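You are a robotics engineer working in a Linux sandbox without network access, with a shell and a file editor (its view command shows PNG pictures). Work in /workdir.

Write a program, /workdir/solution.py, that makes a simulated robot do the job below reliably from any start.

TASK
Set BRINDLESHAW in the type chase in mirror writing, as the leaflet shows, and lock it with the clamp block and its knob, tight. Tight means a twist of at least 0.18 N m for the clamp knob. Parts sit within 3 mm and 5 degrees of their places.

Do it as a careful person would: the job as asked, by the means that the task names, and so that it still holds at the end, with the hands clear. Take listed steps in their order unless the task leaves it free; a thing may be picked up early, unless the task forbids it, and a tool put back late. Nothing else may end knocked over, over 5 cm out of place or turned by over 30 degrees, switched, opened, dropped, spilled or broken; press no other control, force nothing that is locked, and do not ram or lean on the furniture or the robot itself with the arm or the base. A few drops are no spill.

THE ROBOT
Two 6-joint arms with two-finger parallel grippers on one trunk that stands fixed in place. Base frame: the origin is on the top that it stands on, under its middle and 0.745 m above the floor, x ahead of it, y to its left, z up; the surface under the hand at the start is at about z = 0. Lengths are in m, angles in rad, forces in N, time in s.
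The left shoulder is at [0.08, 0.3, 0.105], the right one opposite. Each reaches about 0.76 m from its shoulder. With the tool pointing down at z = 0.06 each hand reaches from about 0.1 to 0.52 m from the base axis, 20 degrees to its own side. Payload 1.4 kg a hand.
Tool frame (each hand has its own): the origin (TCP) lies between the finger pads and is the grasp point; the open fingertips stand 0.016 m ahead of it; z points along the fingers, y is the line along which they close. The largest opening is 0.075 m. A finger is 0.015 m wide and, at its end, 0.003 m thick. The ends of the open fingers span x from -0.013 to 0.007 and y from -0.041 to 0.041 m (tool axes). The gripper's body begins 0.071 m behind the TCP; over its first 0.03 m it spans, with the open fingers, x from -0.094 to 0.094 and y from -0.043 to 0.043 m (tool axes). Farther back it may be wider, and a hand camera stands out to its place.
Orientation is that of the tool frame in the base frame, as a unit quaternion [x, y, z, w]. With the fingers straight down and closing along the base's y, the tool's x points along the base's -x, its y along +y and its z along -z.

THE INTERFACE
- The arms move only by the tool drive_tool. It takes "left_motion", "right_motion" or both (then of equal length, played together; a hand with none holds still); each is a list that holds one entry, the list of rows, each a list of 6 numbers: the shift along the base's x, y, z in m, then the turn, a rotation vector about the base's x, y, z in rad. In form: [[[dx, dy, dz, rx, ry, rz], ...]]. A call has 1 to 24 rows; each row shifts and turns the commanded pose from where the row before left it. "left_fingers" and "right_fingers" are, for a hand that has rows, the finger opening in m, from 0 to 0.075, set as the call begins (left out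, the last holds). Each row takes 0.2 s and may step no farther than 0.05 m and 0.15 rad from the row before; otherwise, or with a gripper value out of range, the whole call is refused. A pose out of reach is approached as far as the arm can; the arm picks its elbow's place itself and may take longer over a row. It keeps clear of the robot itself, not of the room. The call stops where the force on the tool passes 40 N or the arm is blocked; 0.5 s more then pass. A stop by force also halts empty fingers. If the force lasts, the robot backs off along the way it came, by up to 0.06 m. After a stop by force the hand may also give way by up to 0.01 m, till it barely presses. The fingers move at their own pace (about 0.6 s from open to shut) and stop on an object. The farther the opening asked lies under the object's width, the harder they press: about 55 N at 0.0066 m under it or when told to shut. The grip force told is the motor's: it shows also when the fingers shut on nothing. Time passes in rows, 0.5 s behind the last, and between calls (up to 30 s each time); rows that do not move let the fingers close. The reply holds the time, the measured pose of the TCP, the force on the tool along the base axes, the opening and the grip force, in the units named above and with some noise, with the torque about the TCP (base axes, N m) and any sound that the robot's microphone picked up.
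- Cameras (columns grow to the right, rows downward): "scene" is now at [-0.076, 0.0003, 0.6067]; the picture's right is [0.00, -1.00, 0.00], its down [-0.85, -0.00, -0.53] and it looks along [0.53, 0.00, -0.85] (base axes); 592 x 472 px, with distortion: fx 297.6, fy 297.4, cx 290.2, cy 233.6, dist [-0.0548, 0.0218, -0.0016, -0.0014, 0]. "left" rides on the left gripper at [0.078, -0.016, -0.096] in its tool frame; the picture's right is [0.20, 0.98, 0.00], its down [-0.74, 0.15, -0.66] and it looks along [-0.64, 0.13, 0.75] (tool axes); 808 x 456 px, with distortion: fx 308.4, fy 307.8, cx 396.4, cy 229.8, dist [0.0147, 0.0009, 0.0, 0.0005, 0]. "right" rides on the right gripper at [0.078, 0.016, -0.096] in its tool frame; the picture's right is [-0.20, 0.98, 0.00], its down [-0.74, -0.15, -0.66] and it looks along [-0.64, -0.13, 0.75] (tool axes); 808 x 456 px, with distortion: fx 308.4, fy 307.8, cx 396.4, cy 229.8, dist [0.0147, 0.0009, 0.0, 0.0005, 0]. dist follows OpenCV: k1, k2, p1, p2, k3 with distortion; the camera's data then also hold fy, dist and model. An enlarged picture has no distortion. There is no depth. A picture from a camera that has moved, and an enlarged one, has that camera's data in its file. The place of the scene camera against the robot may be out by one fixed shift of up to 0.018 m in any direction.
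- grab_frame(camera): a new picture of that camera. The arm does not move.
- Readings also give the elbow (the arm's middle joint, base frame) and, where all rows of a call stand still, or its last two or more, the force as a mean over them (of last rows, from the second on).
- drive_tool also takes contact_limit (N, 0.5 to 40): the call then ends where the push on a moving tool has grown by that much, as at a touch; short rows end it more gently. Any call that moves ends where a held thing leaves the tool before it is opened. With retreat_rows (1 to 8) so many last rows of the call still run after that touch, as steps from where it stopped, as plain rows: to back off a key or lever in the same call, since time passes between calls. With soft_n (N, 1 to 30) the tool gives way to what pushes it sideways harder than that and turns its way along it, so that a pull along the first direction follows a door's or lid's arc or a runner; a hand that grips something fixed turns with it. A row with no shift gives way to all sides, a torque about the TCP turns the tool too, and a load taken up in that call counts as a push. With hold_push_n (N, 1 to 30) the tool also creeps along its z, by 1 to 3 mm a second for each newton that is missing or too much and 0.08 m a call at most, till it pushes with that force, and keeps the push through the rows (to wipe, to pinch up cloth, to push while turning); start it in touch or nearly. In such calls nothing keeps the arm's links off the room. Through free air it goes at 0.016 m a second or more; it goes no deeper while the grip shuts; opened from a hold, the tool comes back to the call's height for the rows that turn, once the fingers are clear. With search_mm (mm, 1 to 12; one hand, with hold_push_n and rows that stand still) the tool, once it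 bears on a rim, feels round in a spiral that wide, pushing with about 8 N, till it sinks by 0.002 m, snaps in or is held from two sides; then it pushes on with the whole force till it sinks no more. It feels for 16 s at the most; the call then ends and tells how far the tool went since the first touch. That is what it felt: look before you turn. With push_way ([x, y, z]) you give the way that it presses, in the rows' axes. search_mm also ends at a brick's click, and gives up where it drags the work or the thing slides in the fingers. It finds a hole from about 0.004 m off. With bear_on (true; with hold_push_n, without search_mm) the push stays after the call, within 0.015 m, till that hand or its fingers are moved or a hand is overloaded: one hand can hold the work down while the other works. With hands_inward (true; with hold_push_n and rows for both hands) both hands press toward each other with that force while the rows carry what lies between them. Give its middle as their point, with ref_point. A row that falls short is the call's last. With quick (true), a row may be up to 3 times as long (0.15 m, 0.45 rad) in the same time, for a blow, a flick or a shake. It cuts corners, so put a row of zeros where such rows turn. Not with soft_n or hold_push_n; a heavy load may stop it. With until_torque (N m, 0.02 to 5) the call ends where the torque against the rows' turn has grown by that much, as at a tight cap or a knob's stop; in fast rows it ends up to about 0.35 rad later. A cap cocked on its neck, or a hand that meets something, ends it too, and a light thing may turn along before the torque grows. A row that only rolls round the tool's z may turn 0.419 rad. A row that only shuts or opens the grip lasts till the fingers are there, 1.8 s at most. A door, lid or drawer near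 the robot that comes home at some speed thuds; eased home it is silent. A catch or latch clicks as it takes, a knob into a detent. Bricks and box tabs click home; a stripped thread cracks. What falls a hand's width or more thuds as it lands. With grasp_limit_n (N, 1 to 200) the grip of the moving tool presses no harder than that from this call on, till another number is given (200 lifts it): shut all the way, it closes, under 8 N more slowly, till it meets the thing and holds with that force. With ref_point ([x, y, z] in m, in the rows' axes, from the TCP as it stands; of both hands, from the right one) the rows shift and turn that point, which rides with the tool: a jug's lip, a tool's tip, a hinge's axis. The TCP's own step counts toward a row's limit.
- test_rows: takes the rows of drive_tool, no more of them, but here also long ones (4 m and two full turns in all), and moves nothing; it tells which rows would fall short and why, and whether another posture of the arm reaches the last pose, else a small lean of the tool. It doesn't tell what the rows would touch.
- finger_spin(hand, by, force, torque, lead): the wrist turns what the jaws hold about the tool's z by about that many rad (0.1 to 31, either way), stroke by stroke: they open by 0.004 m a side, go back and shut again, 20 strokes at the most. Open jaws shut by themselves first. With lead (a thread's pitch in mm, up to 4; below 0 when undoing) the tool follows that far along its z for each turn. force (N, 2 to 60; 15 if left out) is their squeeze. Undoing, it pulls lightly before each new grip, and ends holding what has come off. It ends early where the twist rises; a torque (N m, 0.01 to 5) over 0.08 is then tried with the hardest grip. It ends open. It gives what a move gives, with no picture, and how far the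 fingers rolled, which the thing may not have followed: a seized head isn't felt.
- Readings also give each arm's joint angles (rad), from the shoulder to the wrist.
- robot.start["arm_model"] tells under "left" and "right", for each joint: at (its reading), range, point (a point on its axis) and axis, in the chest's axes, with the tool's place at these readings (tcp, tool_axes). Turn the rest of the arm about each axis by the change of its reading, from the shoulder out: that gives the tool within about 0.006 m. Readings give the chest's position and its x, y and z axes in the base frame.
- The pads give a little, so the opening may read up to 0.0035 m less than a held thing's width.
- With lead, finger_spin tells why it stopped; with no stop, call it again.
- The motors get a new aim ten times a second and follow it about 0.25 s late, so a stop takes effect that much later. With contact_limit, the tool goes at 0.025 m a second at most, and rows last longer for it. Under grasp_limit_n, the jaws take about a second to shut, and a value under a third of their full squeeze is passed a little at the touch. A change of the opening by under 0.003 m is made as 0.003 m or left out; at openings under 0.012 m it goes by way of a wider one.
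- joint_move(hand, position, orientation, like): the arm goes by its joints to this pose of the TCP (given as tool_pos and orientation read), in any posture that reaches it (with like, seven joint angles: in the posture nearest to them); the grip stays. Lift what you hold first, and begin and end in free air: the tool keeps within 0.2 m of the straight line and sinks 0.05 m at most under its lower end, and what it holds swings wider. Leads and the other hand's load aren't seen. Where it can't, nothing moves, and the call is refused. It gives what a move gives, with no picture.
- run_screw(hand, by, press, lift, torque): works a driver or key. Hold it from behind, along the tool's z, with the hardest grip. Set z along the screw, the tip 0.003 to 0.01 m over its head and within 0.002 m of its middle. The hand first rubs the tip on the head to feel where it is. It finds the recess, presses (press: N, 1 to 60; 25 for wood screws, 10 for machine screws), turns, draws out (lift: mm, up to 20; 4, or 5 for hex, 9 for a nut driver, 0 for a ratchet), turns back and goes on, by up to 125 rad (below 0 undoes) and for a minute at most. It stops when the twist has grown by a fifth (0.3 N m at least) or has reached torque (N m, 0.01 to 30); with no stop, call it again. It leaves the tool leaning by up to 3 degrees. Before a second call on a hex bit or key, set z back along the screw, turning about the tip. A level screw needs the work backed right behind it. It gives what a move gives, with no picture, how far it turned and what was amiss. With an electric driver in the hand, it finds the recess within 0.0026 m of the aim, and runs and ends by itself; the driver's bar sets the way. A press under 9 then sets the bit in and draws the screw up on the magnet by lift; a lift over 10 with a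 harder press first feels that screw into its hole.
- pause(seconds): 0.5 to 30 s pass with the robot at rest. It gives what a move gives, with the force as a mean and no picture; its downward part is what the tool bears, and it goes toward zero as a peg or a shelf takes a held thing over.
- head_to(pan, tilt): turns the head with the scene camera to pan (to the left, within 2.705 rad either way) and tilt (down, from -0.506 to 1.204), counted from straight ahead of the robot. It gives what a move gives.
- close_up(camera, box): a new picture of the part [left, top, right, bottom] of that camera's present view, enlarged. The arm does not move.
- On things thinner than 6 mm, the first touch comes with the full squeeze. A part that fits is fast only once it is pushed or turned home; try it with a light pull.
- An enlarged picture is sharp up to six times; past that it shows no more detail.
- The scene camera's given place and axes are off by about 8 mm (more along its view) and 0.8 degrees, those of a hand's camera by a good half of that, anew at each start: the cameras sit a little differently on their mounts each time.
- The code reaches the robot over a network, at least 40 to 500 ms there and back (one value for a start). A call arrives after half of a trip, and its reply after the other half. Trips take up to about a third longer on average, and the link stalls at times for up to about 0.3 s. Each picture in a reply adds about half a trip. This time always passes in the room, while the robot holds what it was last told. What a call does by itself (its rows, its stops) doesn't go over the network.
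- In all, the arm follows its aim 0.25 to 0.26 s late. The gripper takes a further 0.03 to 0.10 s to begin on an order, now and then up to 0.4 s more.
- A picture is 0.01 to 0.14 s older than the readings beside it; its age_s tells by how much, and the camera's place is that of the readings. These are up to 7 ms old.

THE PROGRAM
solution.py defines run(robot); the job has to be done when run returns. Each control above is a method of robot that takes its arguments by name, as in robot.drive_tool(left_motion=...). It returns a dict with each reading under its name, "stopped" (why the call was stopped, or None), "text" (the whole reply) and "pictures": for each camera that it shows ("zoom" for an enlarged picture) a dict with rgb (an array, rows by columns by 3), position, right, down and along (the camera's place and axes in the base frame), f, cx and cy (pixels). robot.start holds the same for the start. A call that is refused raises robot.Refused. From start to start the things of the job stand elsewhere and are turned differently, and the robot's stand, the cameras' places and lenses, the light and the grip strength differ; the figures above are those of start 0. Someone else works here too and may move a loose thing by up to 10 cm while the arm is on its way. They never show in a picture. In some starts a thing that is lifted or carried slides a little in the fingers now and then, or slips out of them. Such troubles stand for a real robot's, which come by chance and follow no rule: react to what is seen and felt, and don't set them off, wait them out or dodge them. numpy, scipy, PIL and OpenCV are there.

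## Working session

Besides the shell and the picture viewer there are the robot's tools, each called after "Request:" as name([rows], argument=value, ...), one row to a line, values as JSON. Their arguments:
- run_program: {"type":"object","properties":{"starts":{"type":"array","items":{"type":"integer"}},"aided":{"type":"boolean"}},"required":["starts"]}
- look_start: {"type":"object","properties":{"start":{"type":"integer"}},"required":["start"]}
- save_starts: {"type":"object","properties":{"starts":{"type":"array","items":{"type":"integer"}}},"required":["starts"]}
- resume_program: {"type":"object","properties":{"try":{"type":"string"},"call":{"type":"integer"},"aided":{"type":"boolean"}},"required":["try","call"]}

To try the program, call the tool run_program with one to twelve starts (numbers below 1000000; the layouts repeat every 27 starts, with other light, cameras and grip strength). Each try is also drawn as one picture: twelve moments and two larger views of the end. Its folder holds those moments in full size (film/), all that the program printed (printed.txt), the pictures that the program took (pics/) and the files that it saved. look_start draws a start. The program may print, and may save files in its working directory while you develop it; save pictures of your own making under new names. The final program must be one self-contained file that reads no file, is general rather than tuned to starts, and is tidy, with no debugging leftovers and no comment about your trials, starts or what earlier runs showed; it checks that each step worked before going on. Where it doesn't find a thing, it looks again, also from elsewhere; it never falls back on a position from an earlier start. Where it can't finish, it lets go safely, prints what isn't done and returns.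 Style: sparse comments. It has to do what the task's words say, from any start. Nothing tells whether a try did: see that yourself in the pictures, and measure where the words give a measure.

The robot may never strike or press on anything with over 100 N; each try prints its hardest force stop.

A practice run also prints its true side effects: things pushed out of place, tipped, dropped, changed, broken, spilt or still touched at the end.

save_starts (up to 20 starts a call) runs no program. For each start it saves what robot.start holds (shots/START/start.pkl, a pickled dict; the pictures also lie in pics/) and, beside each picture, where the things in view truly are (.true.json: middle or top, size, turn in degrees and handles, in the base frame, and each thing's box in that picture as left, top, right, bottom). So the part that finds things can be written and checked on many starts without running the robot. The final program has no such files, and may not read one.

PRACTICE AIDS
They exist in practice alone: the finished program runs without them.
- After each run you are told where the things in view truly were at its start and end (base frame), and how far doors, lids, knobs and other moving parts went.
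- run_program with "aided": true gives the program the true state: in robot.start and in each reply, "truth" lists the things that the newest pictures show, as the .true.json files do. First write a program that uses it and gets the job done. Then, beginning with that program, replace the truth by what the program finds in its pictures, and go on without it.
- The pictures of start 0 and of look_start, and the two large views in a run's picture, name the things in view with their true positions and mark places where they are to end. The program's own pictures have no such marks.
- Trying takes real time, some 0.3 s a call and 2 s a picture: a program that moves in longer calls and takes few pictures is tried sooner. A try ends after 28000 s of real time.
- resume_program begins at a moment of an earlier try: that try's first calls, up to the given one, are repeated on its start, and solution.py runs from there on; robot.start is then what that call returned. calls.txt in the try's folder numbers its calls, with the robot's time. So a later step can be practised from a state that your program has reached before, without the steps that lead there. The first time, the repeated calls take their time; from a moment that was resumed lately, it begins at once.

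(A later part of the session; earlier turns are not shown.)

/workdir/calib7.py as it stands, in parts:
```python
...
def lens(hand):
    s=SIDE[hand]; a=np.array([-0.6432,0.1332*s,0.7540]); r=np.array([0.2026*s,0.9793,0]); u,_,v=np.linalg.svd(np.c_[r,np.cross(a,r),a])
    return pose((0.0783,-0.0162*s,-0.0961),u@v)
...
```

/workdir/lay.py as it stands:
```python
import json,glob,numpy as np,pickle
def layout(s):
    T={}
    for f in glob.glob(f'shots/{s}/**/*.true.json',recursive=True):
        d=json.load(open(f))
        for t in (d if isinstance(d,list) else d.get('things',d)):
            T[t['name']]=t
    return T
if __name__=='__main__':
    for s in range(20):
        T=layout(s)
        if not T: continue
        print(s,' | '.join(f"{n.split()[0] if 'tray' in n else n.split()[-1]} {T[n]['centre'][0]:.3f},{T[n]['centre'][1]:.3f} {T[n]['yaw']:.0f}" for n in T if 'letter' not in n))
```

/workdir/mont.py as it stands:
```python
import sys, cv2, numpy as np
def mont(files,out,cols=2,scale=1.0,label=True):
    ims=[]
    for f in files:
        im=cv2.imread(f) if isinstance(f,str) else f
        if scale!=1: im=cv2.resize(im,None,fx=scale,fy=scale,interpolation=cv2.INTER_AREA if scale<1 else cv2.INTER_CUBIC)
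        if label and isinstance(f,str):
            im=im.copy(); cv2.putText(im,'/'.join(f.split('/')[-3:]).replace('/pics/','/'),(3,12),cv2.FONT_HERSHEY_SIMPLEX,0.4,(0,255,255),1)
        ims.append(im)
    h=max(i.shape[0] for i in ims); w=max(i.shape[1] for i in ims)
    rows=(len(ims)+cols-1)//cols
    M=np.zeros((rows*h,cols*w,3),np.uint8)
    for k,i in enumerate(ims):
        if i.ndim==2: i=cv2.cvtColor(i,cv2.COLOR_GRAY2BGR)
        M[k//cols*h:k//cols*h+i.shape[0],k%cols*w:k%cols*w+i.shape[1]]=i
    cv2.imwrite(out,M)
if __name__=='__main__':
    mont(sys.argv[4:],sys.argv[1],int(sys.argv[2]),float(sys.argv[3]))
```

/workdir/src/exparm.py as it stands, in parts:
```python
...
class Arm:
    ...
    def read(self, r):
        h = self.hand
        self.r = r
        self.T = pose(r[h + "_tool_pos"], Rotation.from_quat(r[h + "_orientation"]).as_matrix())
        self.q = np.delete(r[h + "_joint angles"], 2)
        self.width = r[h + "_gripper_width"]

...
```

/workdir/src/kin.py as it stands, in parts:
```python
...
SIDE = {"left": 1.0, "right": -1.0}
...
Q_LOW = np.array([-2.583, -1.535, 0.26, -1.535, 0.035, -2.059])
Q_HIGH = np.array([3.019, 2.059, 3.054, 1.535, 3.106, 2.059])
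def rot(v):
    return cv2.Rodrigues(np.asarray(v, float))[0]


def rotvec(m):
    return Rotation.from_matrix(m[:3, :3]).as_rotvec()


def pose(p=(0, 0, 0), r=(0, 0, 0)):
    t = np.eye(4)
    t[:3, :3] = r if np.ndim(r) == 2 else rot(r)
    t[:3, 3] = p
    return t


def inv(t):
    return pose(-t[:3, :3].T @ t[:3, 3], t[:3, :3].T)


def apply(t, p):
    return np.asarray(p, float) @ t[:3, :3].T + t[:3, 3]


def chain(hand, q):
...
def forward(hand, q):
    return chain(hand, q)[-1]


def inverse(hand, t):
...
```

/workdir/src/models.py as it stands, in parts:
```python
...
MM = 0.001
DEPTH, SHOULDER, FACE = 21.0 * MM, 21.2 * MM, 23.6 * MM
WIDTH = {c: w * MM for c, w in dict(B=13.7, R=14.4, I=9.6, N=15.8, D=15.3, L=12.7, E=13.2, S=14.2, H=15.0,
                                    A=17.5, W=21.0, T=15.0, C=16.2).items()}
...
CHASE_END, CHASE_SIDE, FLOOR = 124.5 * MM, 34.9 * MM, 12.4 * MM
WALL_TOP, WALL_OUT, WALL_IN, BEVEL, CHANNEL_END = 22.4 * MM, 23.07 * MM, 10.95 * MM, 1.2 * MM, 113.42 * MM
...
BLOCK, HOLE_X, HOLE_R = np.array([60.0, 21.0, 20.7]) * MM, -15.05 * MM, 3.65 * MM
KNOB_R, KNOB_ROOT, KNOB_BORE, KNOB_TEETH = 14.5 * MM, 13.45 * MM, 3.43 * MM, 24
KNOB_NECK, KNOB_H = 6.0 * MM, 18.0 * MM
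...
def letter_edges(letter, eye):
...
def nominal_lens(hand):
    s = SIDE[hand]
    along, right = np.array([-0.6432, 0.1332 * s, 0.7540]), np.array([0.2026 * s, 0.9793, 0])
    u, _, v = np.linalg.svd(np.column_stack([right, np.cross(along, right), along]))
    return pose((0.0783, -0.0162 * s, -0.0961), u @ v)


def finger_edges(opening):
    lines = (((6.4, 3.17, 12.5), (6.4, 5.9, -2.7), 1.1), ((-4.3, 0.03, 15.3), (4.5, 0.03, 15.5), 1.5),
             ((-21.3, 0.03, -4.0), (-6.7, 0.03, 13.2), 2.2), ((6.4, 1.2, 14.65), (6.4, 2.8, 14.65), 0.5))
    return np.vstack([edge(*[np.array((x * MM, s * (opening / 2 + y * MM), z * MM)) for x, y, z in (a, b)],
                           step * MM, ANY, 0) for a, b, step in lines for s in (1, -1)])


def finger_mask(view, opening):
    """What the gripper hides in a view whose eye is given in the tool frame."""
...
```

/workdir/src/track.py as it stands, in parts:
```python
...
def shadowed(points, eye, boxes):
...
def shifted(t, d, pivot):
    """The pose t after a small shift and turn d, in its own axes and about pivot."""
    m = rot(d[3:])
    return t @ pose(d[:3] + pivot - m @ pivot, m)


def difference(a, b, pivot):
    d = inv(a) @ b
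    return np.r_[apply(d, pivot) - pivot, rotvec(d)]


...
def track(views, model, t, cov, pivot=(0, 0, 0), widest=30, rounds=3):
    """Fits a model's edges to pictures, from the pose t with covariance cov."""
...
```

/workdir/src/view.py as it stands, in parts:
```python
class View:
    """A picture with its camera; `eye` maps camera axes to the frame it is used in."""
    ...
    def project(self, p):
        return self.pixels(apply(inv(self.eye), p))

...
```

```bash
cd /workdir && cat > feas.py <<'EOF'
exec(open('calib0.py').read())
from lay import layout
GRID={'left':dict(E=(-75,27),T=(-25,27),H=(25,27),R=(75,27),A=(-50,-27),I=(0,-27),W=(50,-27)),'right':dict(S=(-75,27),D=(-25,27),L=(25,27),C=(75,27),N=(-25,-27),B=(25,-27))}
def P(t): return pose((*t['centre'][:2],0),(0,0,math.radians(t['yaw'])))
def full(s):
    T=layout(s); out={}
    if not T: return out
    for n,k in (('type chase','chase'),('clamp block','block'),('clamp knob','knob'),('leaflet','leaflet')):
        if n in T: out[k]=P(T[n])
    for side,g in GRID.items():
        tr=None
        for c,xy in g.items():
            n=f'letter {c.lower()} type'
            if n in T: tr=P(T[n])@pose((-xy[0]*MM,-xy[1]*MM,0))
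        if side+' type tray' in T: tr=P(T[side+' type tray'])
        if tr is not None:
            out[side]=tr
            for c,xy in g.items(): out[c]=tr@pose((xy[0]*MM,xy[1]*MM,0.004))
    return out
def ok(hand,t,m=0.09):
    q=inverse(hand,t)
    return q is not None and (q>Q_LOW+m).all() and (q<Q_HIGH-m).all() and q[2]>0.55
def grip(flip,lean,z=0.027,across=0):
    # flip 0: camera on +x of the part
    return pose((0,0,z),rot((0,0,flip*math.pi+across*math.pi/2))@rot((math.pi,0,0))@rot((0,lean,0)))
if __name__=='__main__':
  print(grip(0,-0.35))
  for s in range(20):
    W=full(s)
    if not W: continue
    line=''
    x=0.1134
    for c in 'BRINDLESHAW':
        x-=WIDTH[c]+0.0002; G=W['chase']@pose((x+WIDTH[c]/2,0,FLOOR))
        def opts(T,f,l): return [h for h in SIDE if all(ok(h,pose((0,0,dz))@T@grip(f,l)) for dz in (0,0.04))]
        place={(h,f,l) for f in (0,1) for l in (0,-0.35,0.2) for h in opts(G,f,l)}
        pick={(h,f,l) for f in (0,1) for l in (0,-0.35,0.2) for h in opts(W[c],f,l)} if c in W else None
        good=lambda S:''.join(k for k,t in (('a',lambda o:o[1]==0),('b',lambda o:o[1]==1 and o[2]==-0.35)) if any(t(o) for o in S))
        line+=f" {c}:{good(place):2s}/{good(place&pick) if pick is not None else '?':2s}{'!' if pick is not None and not pick else ' '}"
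    print(f'{s:2d}',line, [ (k,np.round(W[k][:2,3],2).tolist()) for k in ('left','right') if k in W])
EOF
python3 feas.py
```

```text
[[ 0.9394  0.     -0.3429  0.    ]
 [-0.     -1.     -0.      0.    ]
 [-0.3429  0.     -0.9394  0.027 ]
 [ 0.      0.      0.      1.    ]]
 0  B:ab/a   R:ab/b   I:ab/b   N:ab/a   D:ab/a   L:ab/a   E:ab/b   S:ab/ab  H:ab/b   A:ab/b   W:ab/b   [('left', [0.36, 0.27]), ('right', [0.24, -0.24])]
 1  B:b /b   R:b /b   I:b /b   N:ab/b   D:ab/b   L:ab/b   E:ab/ab  S:ab/    H:ab/ab  A:ab/ab  W:ab/b   [('left', [0.31, 0.23]), ('right', [0.24, -0.32])]
 2  B:b /b   R:b /    I:b /    N:b /b   D:b /b   L:b /b   E:b /    S:b /b   H:b /    A:b /    W:ab/    [('left', [0.32, 0.06]), ('right', [0.15, -0.53])]
 3  B:ab/b   R:ab/ab  I:ab/ab  N:ab/b   D:ab/b   L:ab/b   E:ab/ab  S:ab/b   H:ab/ab  A:ab/ab  W:ab/ab  [('left', [0.38, 0.3]), ('right', [0.29, -0.28])]
 4  B:ab/a   R:ab/b   I:ab/b   N:ab/a   D:ab/a   L:ab/a   E:ab/    S:ab/a   H:ab/b   A:ab/    W:ab/b   [('left', [0.23, 0.34]), ('right', [0.37, -0.27])]
 5  B:ab/ab  R:ab/ab  I:ab/a   N:ab/ab  D:ab/ab  L:ab/ab  E:ab/a   S:ab/ab  H:ab/ab  A:ab/a   W:ab/ab  [('left', [0.35, 0.42]), ('right', [0.27, -0.15])]
 6  B:ab/    R:ab/ab  I:ab/ab  N:ab/a   D:ab/a   L:ab/a   E:ab/ab  S:ab/a   H:ab/ab  A:ab/ab  W:ab/ab  [('left', [0.28, 0.18]), ('right', [0.33, -0.43])]
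 7  B:ab/ab  R:ab/b   I:ab/    N:ab/ab  D:ab/ab  L:ab/ab  E:ab/a   S:ab/b   H:ab/a   A:ab/a   W:ab/a   [('left', [0.23, 0.49]), ('right', [0.16, -0.05])]
 8  B:ab/a   R:ab/ab  I:ab/b   N:ab/a   D:ab/a   L:ab/a   E:ab/    S:ab/a   H:ab/b   A:ab/    W:ab/b   [('left', [0.26, 0.26]), ('right', [0.3, -0.34])]
 9  B:ab/b   R:ab/a   I:ab/a   N:a /    D:a /    L:a /    E:a /a   S:a /    H:a /a   A:a /a   W:a /a   [('left', [0.19, 0.0]), ('right', [0.23, -0.51])]
11  B:ab/b   R:ab/    I:ab/    N:ab/b   D:ab/b   L:ab/b   E:ab/    S:ab/b   H:ab/    A:ab/    W:ab/a   [('left', [0.28, 0.12]), ('right', [0.15, -0.53])]
12  B:ab/ab  R:ab/    I:ab/    N:ab/ab  D:ab/ab  L:ab/ab  E:ab/    S:ab/ab  H:ab/a   A:ab/a   W:ab/a   [('left', [0.19, 0.53]), ('right', [0.16, -0.12])]
13  B:ab/ab  R:ab/b   I:ab/b   N:ab/ab  D:ab/ab  L:ab/ab  E:ab/a   S:ab/ab  H:ab/ab  A:ab/a   W:ab/ab  [('left', [0.29, 0.41]), ('right', [0.2, -0.07])]
14  B:ab/b   R:ab/a   I:ab/a   N:ab/ab  D:ab/ab  L:ab/ab  E:ab/a   S:ab/ab  H:ab/a   A:a /a   W:a /a   [('left', [0.2, 0.1]), ('right', [0.27, -0.43])]
15  B:ab/a   R:ab/b   I:ab/    N:ab/a   D:ab/a   L:ab/    E:ab/    S:ab/a   H:ab/    A:ab/    W:ab/    [('left', [0.25, 0.4]), ('right', [0.32, -0.28])]
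16  B:ab/b   R:a /a   I:a /a   N:a /    D:a /    L:a /    E:a /    S:ab/    H:ab/ab  A:ab/b   W:ab/ab  [('left', [0.25, 0.14]), ('right', [0.14, -0.51])]
17  B:ab/b   R:ab/a   I:ab/a   N:ab/    D:ab/b   L:ab/b   E:ab/a   S:ab/    H:ab/a   A:ab/a   W:ab/a   [('left', [0.32, 0.33]), ('right', [0.25, -0.29])]
18  B:ab/ab  R:ab/a   I:ab/a   N:ab/ab  D:ab/ab  L:ab/ab  E:ab/a   S:ab/b   H:ab/a   A:ab/a   W:a /a   [('left', [0.09, -0.53]), ('right', [0.17, 0.11])]
19  B:a /a   R:a /a   I:a /a   N:a /a   D:a /a   L:a /a   E:a /    S:a /a   H:a /a   A:a /a   W:a /a   [('left', [0.34, 0.05]), ('right', [0.21, -0.52])]
```

```bash
cd /workdir && python3 - <<'EOF'
from lay import layout
for s in range(20):
    T=layout(s)
    if 'leaflet' in T: print(s,T['leaflet'])
print({k:v for k,v in layout(7).items() if 'letter' not in k})
EOF
python3 mont.py v/a.png 3 0.9 shots/{7,9,14,16,18,19}/pics/000_scene.png
```

```text
2 {'name': 'leaflet', 'centre': [0.569, -0.267, 0.133], 'size': [0.42, 0.193, 0.265], 'yaw': -98.0, 'tilt': 0, 'foot_top_z': [0.0, 0.265], 'box': [-20, 267, 29, 334]}
7 {'name': 'leaflet', 'centre': [0.588, 0.197, 0.133], 'size': [0.42, 0.193, 0.265], 'yaw': -89.0, 'tilt': 0, 'foot_top_z': [0.0, 0.265], 'box': [-23, 170, 465, 466]}
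9 {'name': 'leaflet', 'centre': [0.573, -0.171, 0.133], 'size': [0.42, 0.193, 0.265], 'yaw': -89.0, 'tilt': 0, 'foot_top_z': [0.0, 0.265], 'box': [-20, 123, 119, 300]}
11 {'name': 'leaflet', 'centre': [0.586, -0.171, 0.133], 'size': [0.42, 0.193, 0.265], 'yaw': -93.0, 'tilt': 0, 'foot_top_z': [0.0, 0.265], 'box': [-20, 166, 116, 335]}
12 {'name': 'leaflet', 'centre': [0.548, 0.276, 0.133], 'size': [0.42, 0.193, 0.265], 'yaw': -96.0, 'tilt': 0, 'foot_top_z': [0.0, 0.265], 'box': [-23, 99, 627, 466]}
13 {'name': 'leaflet', 'centre': [0.532, 0.305, 0.133], 'size': [0.42, 0.193, 0.265], 'yaw': -92.0, 'tilt': 0, 'foot_top_z': [0.0, 0.265], 'box': [-23, 79, 671, 466]}
15 {'name': 'leaflet', 'centre': [0.576, 0.062, 0.133], 'size': [0.42, 0.193, 0.265], 'yaw': -89.0, 'tilt': 0, 'foot_top_z': [0.0, 0.265], 'box': [-23, 141, 350, 466]}
16 {'name': 'leaflet', 'centre': [0.56, -0.2, 0.133], 'size': [0.42, 0.193, 0.265], 'yaw': -89.0, 'tilt': 0, 'foot_top_z': [0.0, 0.265], 'box': [-19, 220, 47, 320]}
19 {'name': 'leaflet', 'centre': [0.575, -0.114, 0.133], 'size': [0.42, 0.193, 0.265], 'yaw': -93.0, 'tilt': 0, 'foot_top_z': [0.0, 0.265], 'box': [-21, 154, 153, 412]}
{'type chase': {'name': 'type chase', 'centre': [0.243, 0.211, 0.02], 'size': [0.249, 0.07, 0.04], 'yaw': -82.0, 'tilt': 0, 'foot_top_z': [0.0, 0.04]}, 'clamp block': {'name': 'clamp block', 'centre': [0.427, 0.262, 0.011], 'size': [0.06, 0.021, 0.021], 'yaw': -117.0, 'tilt': 0, 'foot_top_z': [0.0, 0.021], 'box': [297, 121, 387, 199]}, 'clamp knob': {'name': 'clamp knob', 'centre': [0.379, 0.164, 0.009], 'size': [0.029, 0.029, 0.018], 'yaw': 48.0, 'tilt': 0, 'foot_top_z': [0.0, 0.018], 'box': [148, 25, 213, 84]}, 'leaflet': {'name': 'leaflet', 'centre': [0.588, 0.197, 0.133], 'size': [0.42, 0.193, 0.265], 'yaw': -89.0, 'tilt':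 0, 'foot_top_z': [0.0, 0.265], 'box': [-23, 170, 465, 466]}, 'left type tray': {'name': 'left type tray', 'centre': [0.226, 0.492, 0.006], 'size': [0.23, 0.125, 0.011], 'yaw': -74.0, 'tilt': 0, 'foot_top_z': [0.0, 0.011], 'box': [610, -7, 817, 22]}, 'right type tray': {'name': 'right type tray', 'centre': [0.157, -0.052, 0.006], 'size': [0.23, 0.125, 0.011], 'yaw': -87.0, 'tilt': 0, 'foot_top_z': [0.0, 0.011]}}
```

View /workdir/v/a.png

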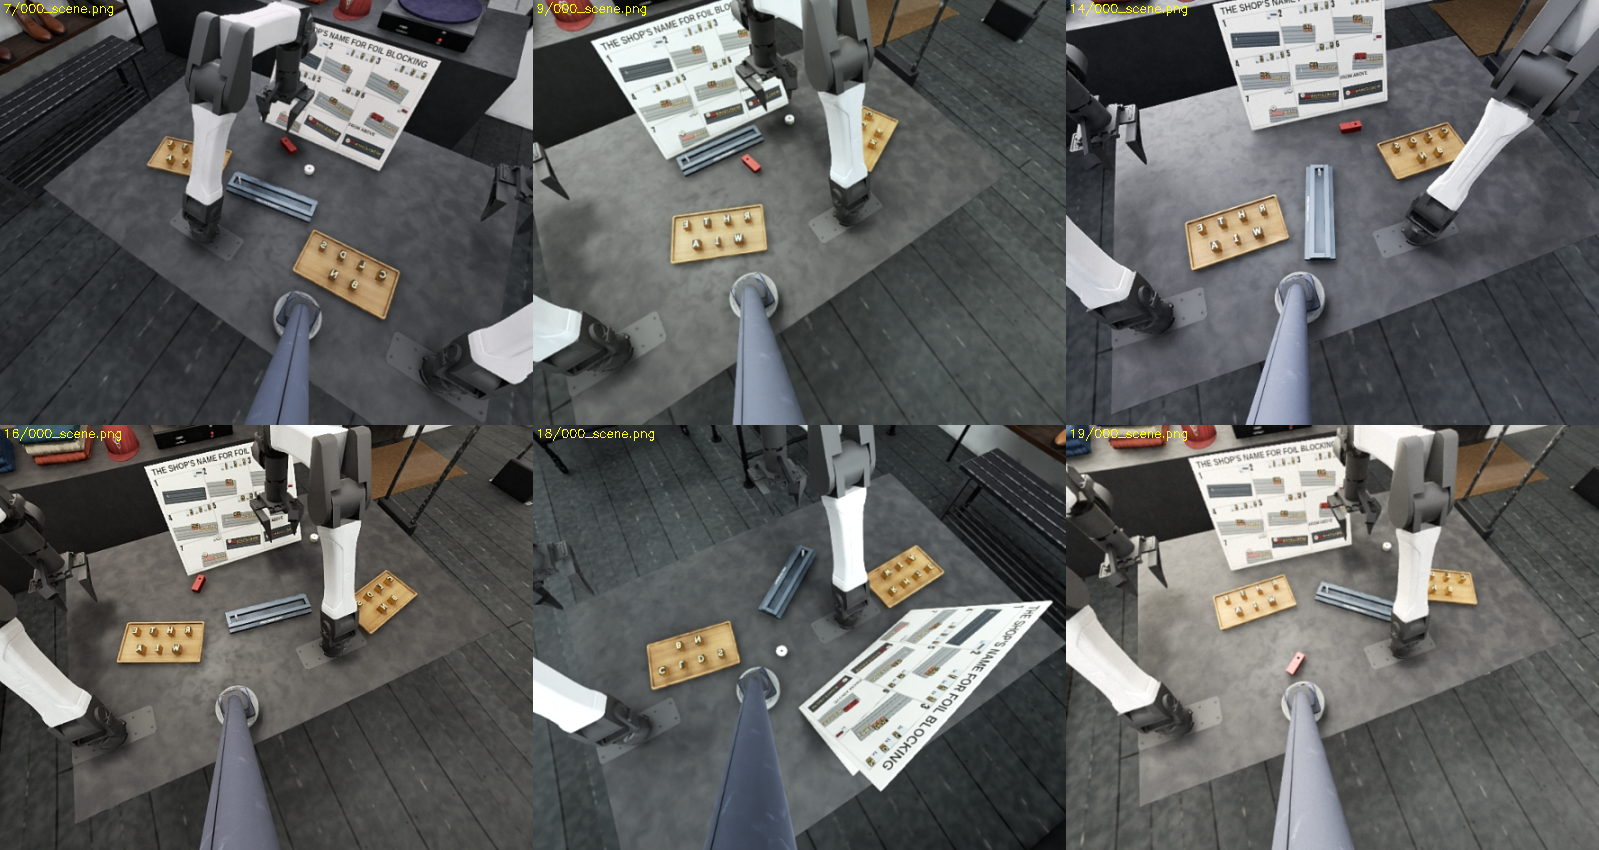

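```bash
cd /workdir && cat > src/world.py <<'EOF'


class Trouble(Exception):
    pass


def joint_axes(hand, q):
    s = SIDE[hand]
    frames = chain(hand, q)[:6]
    local = ((0, 0, -s), (0, 1, 0), (0, 1, 0), (0, 1, 0), (-s, 0, 0), (0, 0, -s))
    return np.array([f[:3, :3] @ a for f, a in zip(frames, local)]), np.array([f[:3, 3] for f in frames])


def standing(shift, turn):
    return np.array([shift, shift, 0.3 * MM, 0.004, 0.004, turn])


class World:
    """One Gaussian belief over the arms' joint errors and the poses of the things."""
    OFFSET = np.radians([[-0.5, 0.5, 0.5, 2.0, 1.0, 0.0], [1.2, 1.0, 1.2, 2.0, 2.0, 3.0]])
    PLAY = np.array([0.003, 0.002, 0.0025, 0.004, 0.004, 0.004])
    NOISE = np.diag([0.25 * MM] * 3 + [0.003] * 3) ** 2

    def __init__(self):
        self.value, self.slot, self.cov = {}, {}, np.zeros((0, 0))
        for hand in SIDE:
            self.put((hand, "offset"), *self.OFFSET.copy())
            self.put((hand, "play"), np.zeros(6), self.PLAY)

    def __getitem__(self, name):
        return self.value[name]

    def __contains__(self, name):
        return name in self.value

    def put(self, name, value, spread):
        if name not in self.slot:
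            self.slot[name] = slice(len(self.cov), len(self.cov) + 6)
            self.cov = np.pad(self.cov, (0, 6))
        s = self.slot[name]
        self.cov[s], self.cov[:, s] = 0, 0
        self.cov[s, s] = np.diag(spread) ** 2
        self.value[name] = value

    def loosen(self, name, spread):
        s = self.slot[name]
        self.cov[s, s] += np.diag(spread) ** 2

    def forget(self, name):
        self.value.pop(name, None)

    def joint_error(self, hand):
        return self[hand, "offset"] + self[hand, "play"]

    def moved(self, hand, by):
        keep, s = 0.85 * math.exp(-by), self.slot[hand, "play"]
        self.value[hand, "play"] *= keep
        self.cov[s] *= keep
        self.cov[:, s] *= keep
        self.loosen((hand, "play"), self.PLAY * math.sqrt(1 - keep ** 2))
        self.loosen((hand, "offset"), self.PLAY * 0.15 * math.sqrt(by))

    def seen_from(self, arm, name):
        """How the pose in which the arm's camera sees a thing depends on the belief, and its covariance."""
        t = self[name]
        axes, points = joint_axes(arm.hand, arm.q + self.joint_error(arm.hand))
        h = np.zeros((6, len(self.cov)))
        h[:, self.slot[name]] = np.eye(6)
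        for part in ("offset", "play"):
            h[:, self.slot[arm.hand, part]] = -np.hstack([np.cross(axes, t[:3, 3] - points) @ t[:3, :3],
                                                          axes @ t[:3, :3]]).T
        return h, h @ self.cov @ h.T + self.NOISE

    def update(self, arm, name, d, info):
        """Takes in a sighting: d is its best offset from the believed pose, info what the picture added."""
        h, s = self.seen_from(arm, name)
        gain = self.cov @ h.T @ np.linalg.inv(s)
        self.cov -= gain @ (s - np.linalg.inv(np.linalg.inv(s) + info)) @ gain.T
        step = gain @ d
        for key, value in self.value.items():
            part = step[self.slot[key]]
            self.value[key] = value + part if value.ndim == 1 else shifted(value, part, np.zeros(3))


class Arm:
    """Moves one arm through joint space, allowing for the friction in its joints."""
    BAND = np.array([0.005, 0.0105, 0.009, 0.007, 0.008, 0.008])

    def __init__(self, robot, world, hand):
        self.robot, self.world, self.hand = robot, world, hand
        self.q = None
        self.read(robot.start)
        self.aim = self.q.copy()
        self.band, self.sag = self.BAND.copy(), np.zeros(6)
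        self.lens = nominal_lens(hand)
        self.holds, self.in_hand = None, None

    def read(self, reply):
        h = self.hand
        q = inverse(h, pose(reply[h + "_tool_pos"], Rotation.from_quat(reply[h + "_orientation"]).as_matrix()))
        told = np.delete(reply[h + "_joint angles"], 2)
        if q is None or np.abs(q - told).max() > 0.02:
            q = told
        if self.q is not None:
            self.world.moved(h, np.linalg.norm(q - self.q))
        self.q, self.opening, self.reply = q, reply[h + "_gripper_width"], reply

    @property
    def tool(self):
        return forward(self.hand, self.q + self.world.joint_error(self.hand))

    def joints(self, t):
        q = inverse(self.hand, t)
        if q is None:
            raise Trouble(f"out of the {self.hand} arm's reach")
        return q - self.world.joint_error(self.hand)

    def drive(self, aims, fingers=None, **options):
        """Plays joint aims as rows, splitting those that are too long. Tells why it stopped, if it did."""
        rows, ends, last, before = [], [], self.aim, forward(self.hand, self.aim)
        for aim in aims:
            goal = forward(self.hand, aim)
            n = int(max(np.linalg.norm(goal[:3, 3] - before[:3, 3]) / 0.04,
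                        np.linalg.norm(rotvec(goal[:3, :3] @ before[:3, :3].T)) / 0.14)) + 1
            for q in np.linspace(last, aim, n + 1)[1:]:
                t = forward(self.hand, q)
                rows.append(np.r_[t[:3, 3] - before[:3, 3], rotvec(t[:3, :3] @ before[:3, :3].T)].tolist())
                ends.append(q)
                before = t
            last = aim
        if fingers is not None:
            options[self.hand + "_fingers"] = float(fingers)
        for k in range(0, len(rows), 24):
            reply = self.robot.drive_tool(**{self.hand + "_motion": [rows[k:k + 24]]}, **options)
            self.read(reply)
            self.aim = ends[k:k + 24][-1]
            if reply["stopped"]:
                self.aim = self.q.copy()
                return reply["stopped"]
        return None

    def lead(self, way):
        return self.sag + np.sign(way) * self.band

    def learn(self, way):
        miss = np.clip(self.aim - self.q - self.lead(way), -0.008, 0.008) * (way != 0)
        self.sag += 0.3 * miss
        self.band = np.clip(self.band + 0.1 * np.sign(way) * miss, 0.5 * self.BAND, 1.6 * self.BAND)

    def straight(self, t, pace=0.006):
        """Joint aims for a straight way from where the tool is to t, each leading its joint by the friction."""
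        here = self.tool
        turn = rotvec(t[:3, :3] @ here[:3, :3].T)
        n = int(max(np.linalg.norm(t[:3, 3] - here[:3, 3]) / pace, np.linalg.norm(turn) / (8 * pace))) + 1
        qs = [self.joints(pose(here[:3, 3] + s * (t[:3, 3] - here[:3, 3]), rot(s * turn) @ here[:3, :3]))
              for s in np.arange(1, n + 1) / n]
        way = (qs[-1] - self.q) * (np.abs(qs[-1] - self.q) > 0.003)
        return [q + self.lead(way) for q in qs], way

    def line(self, t, pace=0.006, **options):
        aims, _ = self.straight(t, pace)
        return self.drive(aims + aims[-1:], **options)

    def settle(self, t, tolerance=0.6 * MM, tries=4, **options):
        """Brings the tool to rest at t, each joint always arriving from the same side."""
        goal = self.joints(t)
        way = goal - self.joints(pose((0, 0, 0.008)) @ t)
        way[[0, 4, 5]] = 0.016, 0.022, 0.022
        way = np.sign(way) * np.maximum(np.abs(way), 0.016)
        for _ in range(tries):
            goal = self.joints(t)
            back = goal - way + self.lead(-way)
            aim = goal + self.lead(way)
            stop = self.drive([back, back, goal - 0.6 * way + self.lead(way), goal - 0.25 * way + self.lead(way),
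                               aim, aim], **options)
            if stop:
                raise Trouble(stop)
            self.learn(way)
            miss = (self.tool - t)[:3, 3]
            note("settle", miss * 1e3, (self.q - goal) * 1e3)
            if np.linalg.norm(miss[:2]) < tolerance:
                break

    def grip(self, opening, rows=4, **options):
        return self.drive([self.aim] * rows, fingers=opening, **options)

    def view(self, at=None, size=0.06):
        """A picture with its eye in the tool frame: the whole view, or a close-up around a point of the room."""
        if at is None:
            view = View(self.robot.grab_frame(camera=self.hand)["pictures"][self.hand], self.lens)
        else:
            whole = View(self.robot.start["pictures"][self.hand], self.tool @ self.lens)
            half = np.clip(size * whole.f[0] / np.linalg.norm(at - whole.eye[:3, 3]), whole.w / 12, whole.w / 2 - 1)
            half = np.array([half, half * whole.h / whole.w])
            middle = np.clip(whole.project(at), half, (whole.w, whole.h) - half)
            box = [int(v) for v in np.r_[middle - half, middle + half]]
            view = View(self.robot.close_up(camera=self.hand, box=box)["pictures"]["zoom"], self.lens)
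        view.hidden = finger_mask(view, self.opening)
        return view

    def calibrate(self):
        """Finds where the camera sits on the hand from the fingertips in its picture."""
        view = self.view(apply(self.tool, (0, 0, 0.008)), 0.058)
        view.hidden = None
        cov = np.diag([0.005] * 3 + [0.012] * 3) ** 2
        fit = track([view], lambda eye: finger_edges(self.opening), np.eye(4), cov, self.lens[:3, 3], 70)
        note("lens", fit.support, difference(np.eye(4), fit.pose, np.zeros(3)) * U)
        if fit.support > 0.7:
            self.lens = inv(fit.pose) @ self.lens
        return fit.support > 0.7
EOF
cat > src/e5.py <<'EOF'

WORD = "BRINDLESHAW"
GRIP_LOW = 11.7 * MM
FINGER_SIDE = np.array([(7, 0, -8), (7, 0, 16), (-5.3, 0, 16), (-25, 0, -8)]) * MM


def size_of(name):
    return BLOCK if name == "block" else np.array([2 * KNOB_R, 2 * KNOB_R, KNOB_H]) if name == "knob" else np.array([WIDTH[name], DEPTH, FACE])


def finger_reach(t, top):
    """Lowest point of the fingers in a part's frame, and how far along x they reach below the height top."""
    p = apply(t, FINGER_SIDE)
    p = np.vstack([np.linspace(a, b, 30) for a, b in zip(p, p[1:])])
    low = p[p[:, 2] < max(top, p[:, 2].min() + MM)]
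    return p[:, 2].min(), low[:, 0].min(), low[:, 0].max()


def grasp(name, flip, lean):
    t = pose(r=rot((0, 0, flip)) @ rot((math.pi, 0, 0)) @ rot((0, lean, 0)))
    if name == "knob":
        return pose((0, 0, 5 * MM + 16 * MM)) @ t
    t[2, 3] = GRIP_LOW - finger_reach(t, 0)[0]
    _, back, front = finger_reach(t, SHOULDER)
    t[0, 3] = min(-(back + front) / 2, size_of(name)[0] / 2 - front - 0.8 * MM)
    return t


def model_of(name):
    return {"block": block_edges, "knob": knob_edges, "chase": chase_edges}.get(name, lambda eye: letter_edges(name, eye))


def moved_edges(e, t):
    return np.column_stack([apply(t, e[:, :3]), e[:, 3:6] @ t[:3, :3].T, e[:, 6:]])


def box_of(name, t, grow=0.0):
    s = size_of(name)
    return t, (-s[0] / 2 - grow, -s[1] / 2 - grow, 0), (s[0] / 2 + grow, s[1] / 2 + grow, s[2] + grow)


def up(z):
    return pose((0, 0, z))


class Job:
    def __init__(self, robot):
        self.robot, self.world = robot, World()
        self.arms = {h: Arm(robot, self.world, h) for h in SIDE}
        self.set = {}

    def scene_model(self, name, others):
        """Edges of a thing (of the chase with what it holds) that the boxes of others leave in view."""
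        def model(eye):
            parts = {name: np.eye(4), **(self.set if name == "chase" else {})}
            out = []
            for part, t in parts.items():
                e = moved_edges(model_of(part)(apply(inv(t), eye)), t)
                boxes = [box_of(n, u, -0.2 * MM if part != "chase" else 0.5 * MM) for n, u in parts.items() if n not in (part, "chase")]
                boxes += [box_of(n, u, 1.2 * MM) for n, u in others.items()]
                if part != "chase" and name == "chase":
                    boxes += [(np.eye(4), (-CHASE_END, -WALL_OUT, 0), (CHASE_END, WALL_OUT, WALL_TOP + 0.5 * MM))]
                out.append(e[~shadowed(e[:, :3], eye, boxes)])
            return np.vstack(out)
        return model

    def sight(self, arm, name, views):
        w = self.world
        others = {arm.holds: inv(w[name]) @ arm.tool @ arm.in_hand} if arm.holds else {}
        _, cov = w.seen_from(arm, name)
        start = inv(arm.tool) @ w[name]
        model = self.scene_model(name, others)
        fit = track(views, model, start, cov, widest=60)
        d = difference(start, fit.pose, np.zeros(3))
        note("sight", name, round(fit.support, 2), fit.count, d * U, "sd", np.sqrt(np.diag(cov)) * U)
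        show(name, views, model, fit.pose)
        if fit.support > 0.5:
            w.update(arm, name, d, fit.info)
        return fit

    def sight_held(self, arm, views, sunk=False):
        name = arm.holds
        def model(eye):
            e = model_of(name)(eye)
            if sunk:
                c = inv(arm.tool @ arm.in_hand) @ self.world["chase"]
                boxes = [box_of(n, c @ u, 0.5 * MM) for n, u in self.set.items()] + [(c, (-CHASE_END, -WALL_OUT, 0), (CHASE_END, WALL_OUT, WALL_TOP + 0.5 * MM))]
                e = e[~shadowed(e[:, :3], eye, boxes)]
            return e
        cov = np.diag([1.5 * MM, 0.5 * MM, 1.5 * MM, 0.01, 0.04, 0.01]) ** 2
        fit = track(views, model, arm.in_hand, cov, (0, 0, 0.017), widest=40)
        note("held", name, round(fit.support, 2), fit.count, difference(arm.in_hand, fit.pose, np.zeros(3)) * U)
        show("held" + name, views, model, fit.pose)
        if fit.support > 0.5:
            arm.in_hand = fit.pose
        return fit

    def travel(self, arm, t, **options):
        goal = arm.joints(t)
        n = int(np.abs(goal - arm.aim).max() / 0.1) + 2
        arm.drive(list(np.linspace(arm.aim, goal, n + 1)[1:]), **options)

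    def pick(self, arm, name, g):
        w = self.world
        self.travel(arm, up(0.05) @ w[name] @ g, fingers=size_of(name)[1] + 0.022)
        self.sight(arm, name, [arm.view(apply(w[name], (0, 0, 0.015)), 0.06)])
        arm.settle(up(0.018) @ w[name] @ g, tries=1)
        self.sight(arm, name, [arm.view(apply(w[name], (0, 0, 0.015)), 0.045)])
        arm.settle(up(0.018) @ w[name] @ g)
        arm.line(w[name] @ g)
        note("at grasp", difference(w[name] @ g, arm.tool, np.zeros(3)) * U)
        arm.grip(size_of(name)[1] - 0.008, 5)
        arm.holds, arm.in_hand = name, inv(arm.tool) @ w[name]
        note("gripped", arm.opening, arm.reply[arm.hand + "_grip_force"], difference(inv(g), arm.in_hand, np.zeros(3)) * U)
        arm.in_hand = inv(g)
        arm.line(up(0.05) @ arm.tool, 0.012)
        self.sight_held(arm, [arm.view(apply(arm.tool @ arm.in_hand, (0, 0, 0.015)), 0.04)])

    def look_chase(self, arm, whole=True, sunk=False):
        views = [arm.view(apply(arm.tool, (0, 0, 0.02)), 0.06)]
        if arm.holds:
            self.sight_held(arm, views, sunk)
        self.sight(arm, "chase", views + ([arm.view()] if whole else []))
        if arm.holds:
            return inv(self.world["chase"]) @ arm.tool @ arm.in_hand

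    def place(self, arm, name, x, gap, high):
        w = self.world
        def tool_for(dx, z):
            return w["chase"] @ pose((x + dx, 0, FLOOR + z)) @ inv(arm.in_hand)
        def tell(tag, at):
            note(tag, difference(pose((x, 0, FLOOR)), at, np.zeros(3)) * U, arm.reply[arm.hand + "_force"])
        self.travel(arm, tool_for(-gap, 0.05))
        self.look_chase(arm)
        arm.settle(tool_for(-gap, high), tries=1)
        tell("hover", self.look_chase(arm))
        arm.settle(tool_for(-gap, high))
        tell("hover2", self.look_chase(arm, False))
        arm.line(tool_for(-gap, 0.001))
        tell("down", self.look_chase(arm, False, True))
        if gap:
            arm.line(tool_for(0, 0.001))
            tell("slid", self.look_chase(arm, False, True))
        arm.line(tool_for(0, -0.001))
        at = self.look_chase(arm, False, True)
        tell("seated", at)
        arm.grip(size_of(name)[1] + 0.008)
        arm.holds = None
        self.set[name] = pose((at[0, 3], 0, FLOOR))
        arm.line(up(0.03) @ arm.tool, 0.01)
        self.look_chase(arm)

    def choose(self, name, goal):
        for flip, lean in ((0, 0), (0, -0.2), (0, 0.2), (math.pi, -0.35), (0, -0.35)):
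            for arm in self.arms.values():
                g = grasp(name, flip, lean)
                qs = [inverse(arm.hand, up(z) @ t @ g) for t in (self.world[name], goal) for z in (0, 0.05)]
                if all(q is not None and (q > Q_LOW + 0.1).all() and (q < Q_HIGH - 0.1).all() and q[2] > 0.6 for q in qs):
                    note("choose", name, arm.hand, flip, lean)
                    return arm, g


def run(robot):
    job = Job(robot)
    w = job.world
    for t in LOG.truth.values():
        n = t["name"].split()
        name = n[1].upper() if n[0] == "letter" else n[-1]
        if name not in ("tray", "leaflet"):
            w.put(name, pose((*t["centre"][:2], t["foot_top_z"][0]), (0, 0, math.radians(t["yaw"]))), standing(0.0007, 0.008))
    home = {h: a.tool for h, a in job.arms.items()}
    for arm in job.arms.values():
        arm.calibrate()
    x = CHANNEL_END - 0.001
    for name in WORD[:4]:
        x -= WIDTH[name]
        at = x + WIDTH[name] / 2
        arm, g = job.choose(name, w["chase"] @ pose((at, 0, FLOOR)))
        job.pick(arm, name, g)
        job.place(arm, name, at, 0.003, 0.027)
        note("offsets", arm.hand, np.degrees(w[arm.hand, "offset"]), arm.sag * 1e3, arm.band * 1e3)
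        job.travel(arm, home[arm.hand])
EOF
cat >> src/devlog.py <<'EOF'


U = np.array([1e3, 1e3, 1e3, 57.3, 57.3, 57.3])
_notes = open("notes.txt", "w")


def note(*a):
    print(LOG.n, *[np.array2string(np.asarray(v), precision=1, floatmode="fixed") if isinstance(v, (np.ndarray, list)) else v for v in a], file=_notes, flush=True)


def show(tag, views, model, t):
    for k, v in enumerate(views):
        im = np.ascontiguousarray(v.rgb[:, :, ::-1].astype(np.uint8))
        if v.hidden is not None:
            cv2.drawContours(im, cv2.findContours((v.hidden > 0.5).astype(np.uint8), cv2.RETR_LIST, cv2.CHAIN_APPROX_SIMPLE)[0], -1, (255, 0, 255), 1)
        e = model(apply(inv(t), v.eye[:3, 3]))
        for u in v.project(apply(t, e[:, :3])):
            if abs(u).max() < 3000:
                cv2.circle(im, tuple(np.round(u * 8).astype(int).tolist()), 10, (0, 255, 0), -1, cv2.LINE_AA, 3)
        cv2.imwrite(f"fit_{LOG.n:04d}_{tag}_{k}.jpg", im)
EOF
cat src/kin.py src/view.py src/track.py src/models.py src/world.py src/e5.py src/devlog.py > solution.py; python3 -c "import ast;ast.parse(open('solution.py').read())"
```

```text
(no output)
```

Request:
run_program(starts=[3], aided=true)

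```text
start 3: the program ran to its end; ended at 188 s after 130 calls; force stops 0; side effects: none; picture: runs/008_start3/film.png
truly, at the start (base frame, m): type chase middle [0.226, -0.002, 0.02], turned 34.0 degrees; letter b type middle [0.263, -0.308, 0.016], turned -82.0 degrees; letter r type middle [0.408, 0.223, 0.016], turned -91.0 degrees; letter i type middle [0.355, 0.299, 0.016], turned -91.0 degrees; letter n type middle [0.256, -0.259, 0.016], turned -82.0 degrees; letter d type middle [0.31, -0.251, 0.016], turned -82.0 degrees; letter l type middle [0.317, -0.301, 0.016], turned -82.0 degrees; letter e type middle [0.411, 0.373, 0.016], turned -91.0 degrees; letter s type middle [0.303, -0.202, 0.016], turned -82.0 degrees; letter h type middle [0.409, 0.273, 0.016], turned -91.0 degrees; letter a type middle [0.356, 0.349, 0.016], turned -91.0 degrees; letter w type middle [0.355, 0.249, 0.016], turned -91.0 degrees; clamp block middle [0.413, -0.1, 0.011], turned -58.0 degrees; clamp knob middle [-0.005, -0.146, 0.009], turned 95.0 degrees; letter t type middle [0.41, 0.323, 0.016], turned -91.0 degrees; left type tray middle [0.382, 0.299, 0.006], turned -91.0 degrees
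truly, at the end (base frame, m): type chase middle [0.226, -0.002, 0.02], turned 34.0 degrees; letter b type middle [0.273, -0.308, 0.016], turned -85.0 degrees; letter r type middle [0.308, 0.054, 0.027], turned 33.0 degrees; letter i type middle [0.284, 0.042, 0.022], turned -58.0 degrees; letter n type middle [0.289, 0.022, 0.034], turned 32.0 degrees; letter d type middle [0.31, -0.251, 0.016], turned -82.0 degrees; letter l type middle [0.317, -0.301, 0.016], turned -82.0 degrees; letter e type middle [0.411, 0.373, 0.016], turned -91.0 degrees; letter s type middle [0.303, -0.202, 0.016], turned -82.0 degrees; letter h type middle [0.409, 0.273, 0.016], turned -91.0 degrees; letter a type middle [0.356, 0.349, 0.016], turned -91.0 degrees; letter w type middle [0.355, 0.249, 0.016], turned -91.0 degrees; clamp block middle [0.413, -0.1, 0.011], turned -58.0 degrees; clamp knob middle [-0.005, -0.146, 0.009], turned 95.0 degrees; letter t type middle [0.41, 0.323, 0.016], turned -91.0 degrees; left type tray middle [0.382, 0.299, 0.006], turned -91.0 degrees
real seconds 129 cpu 9 calls 130
```

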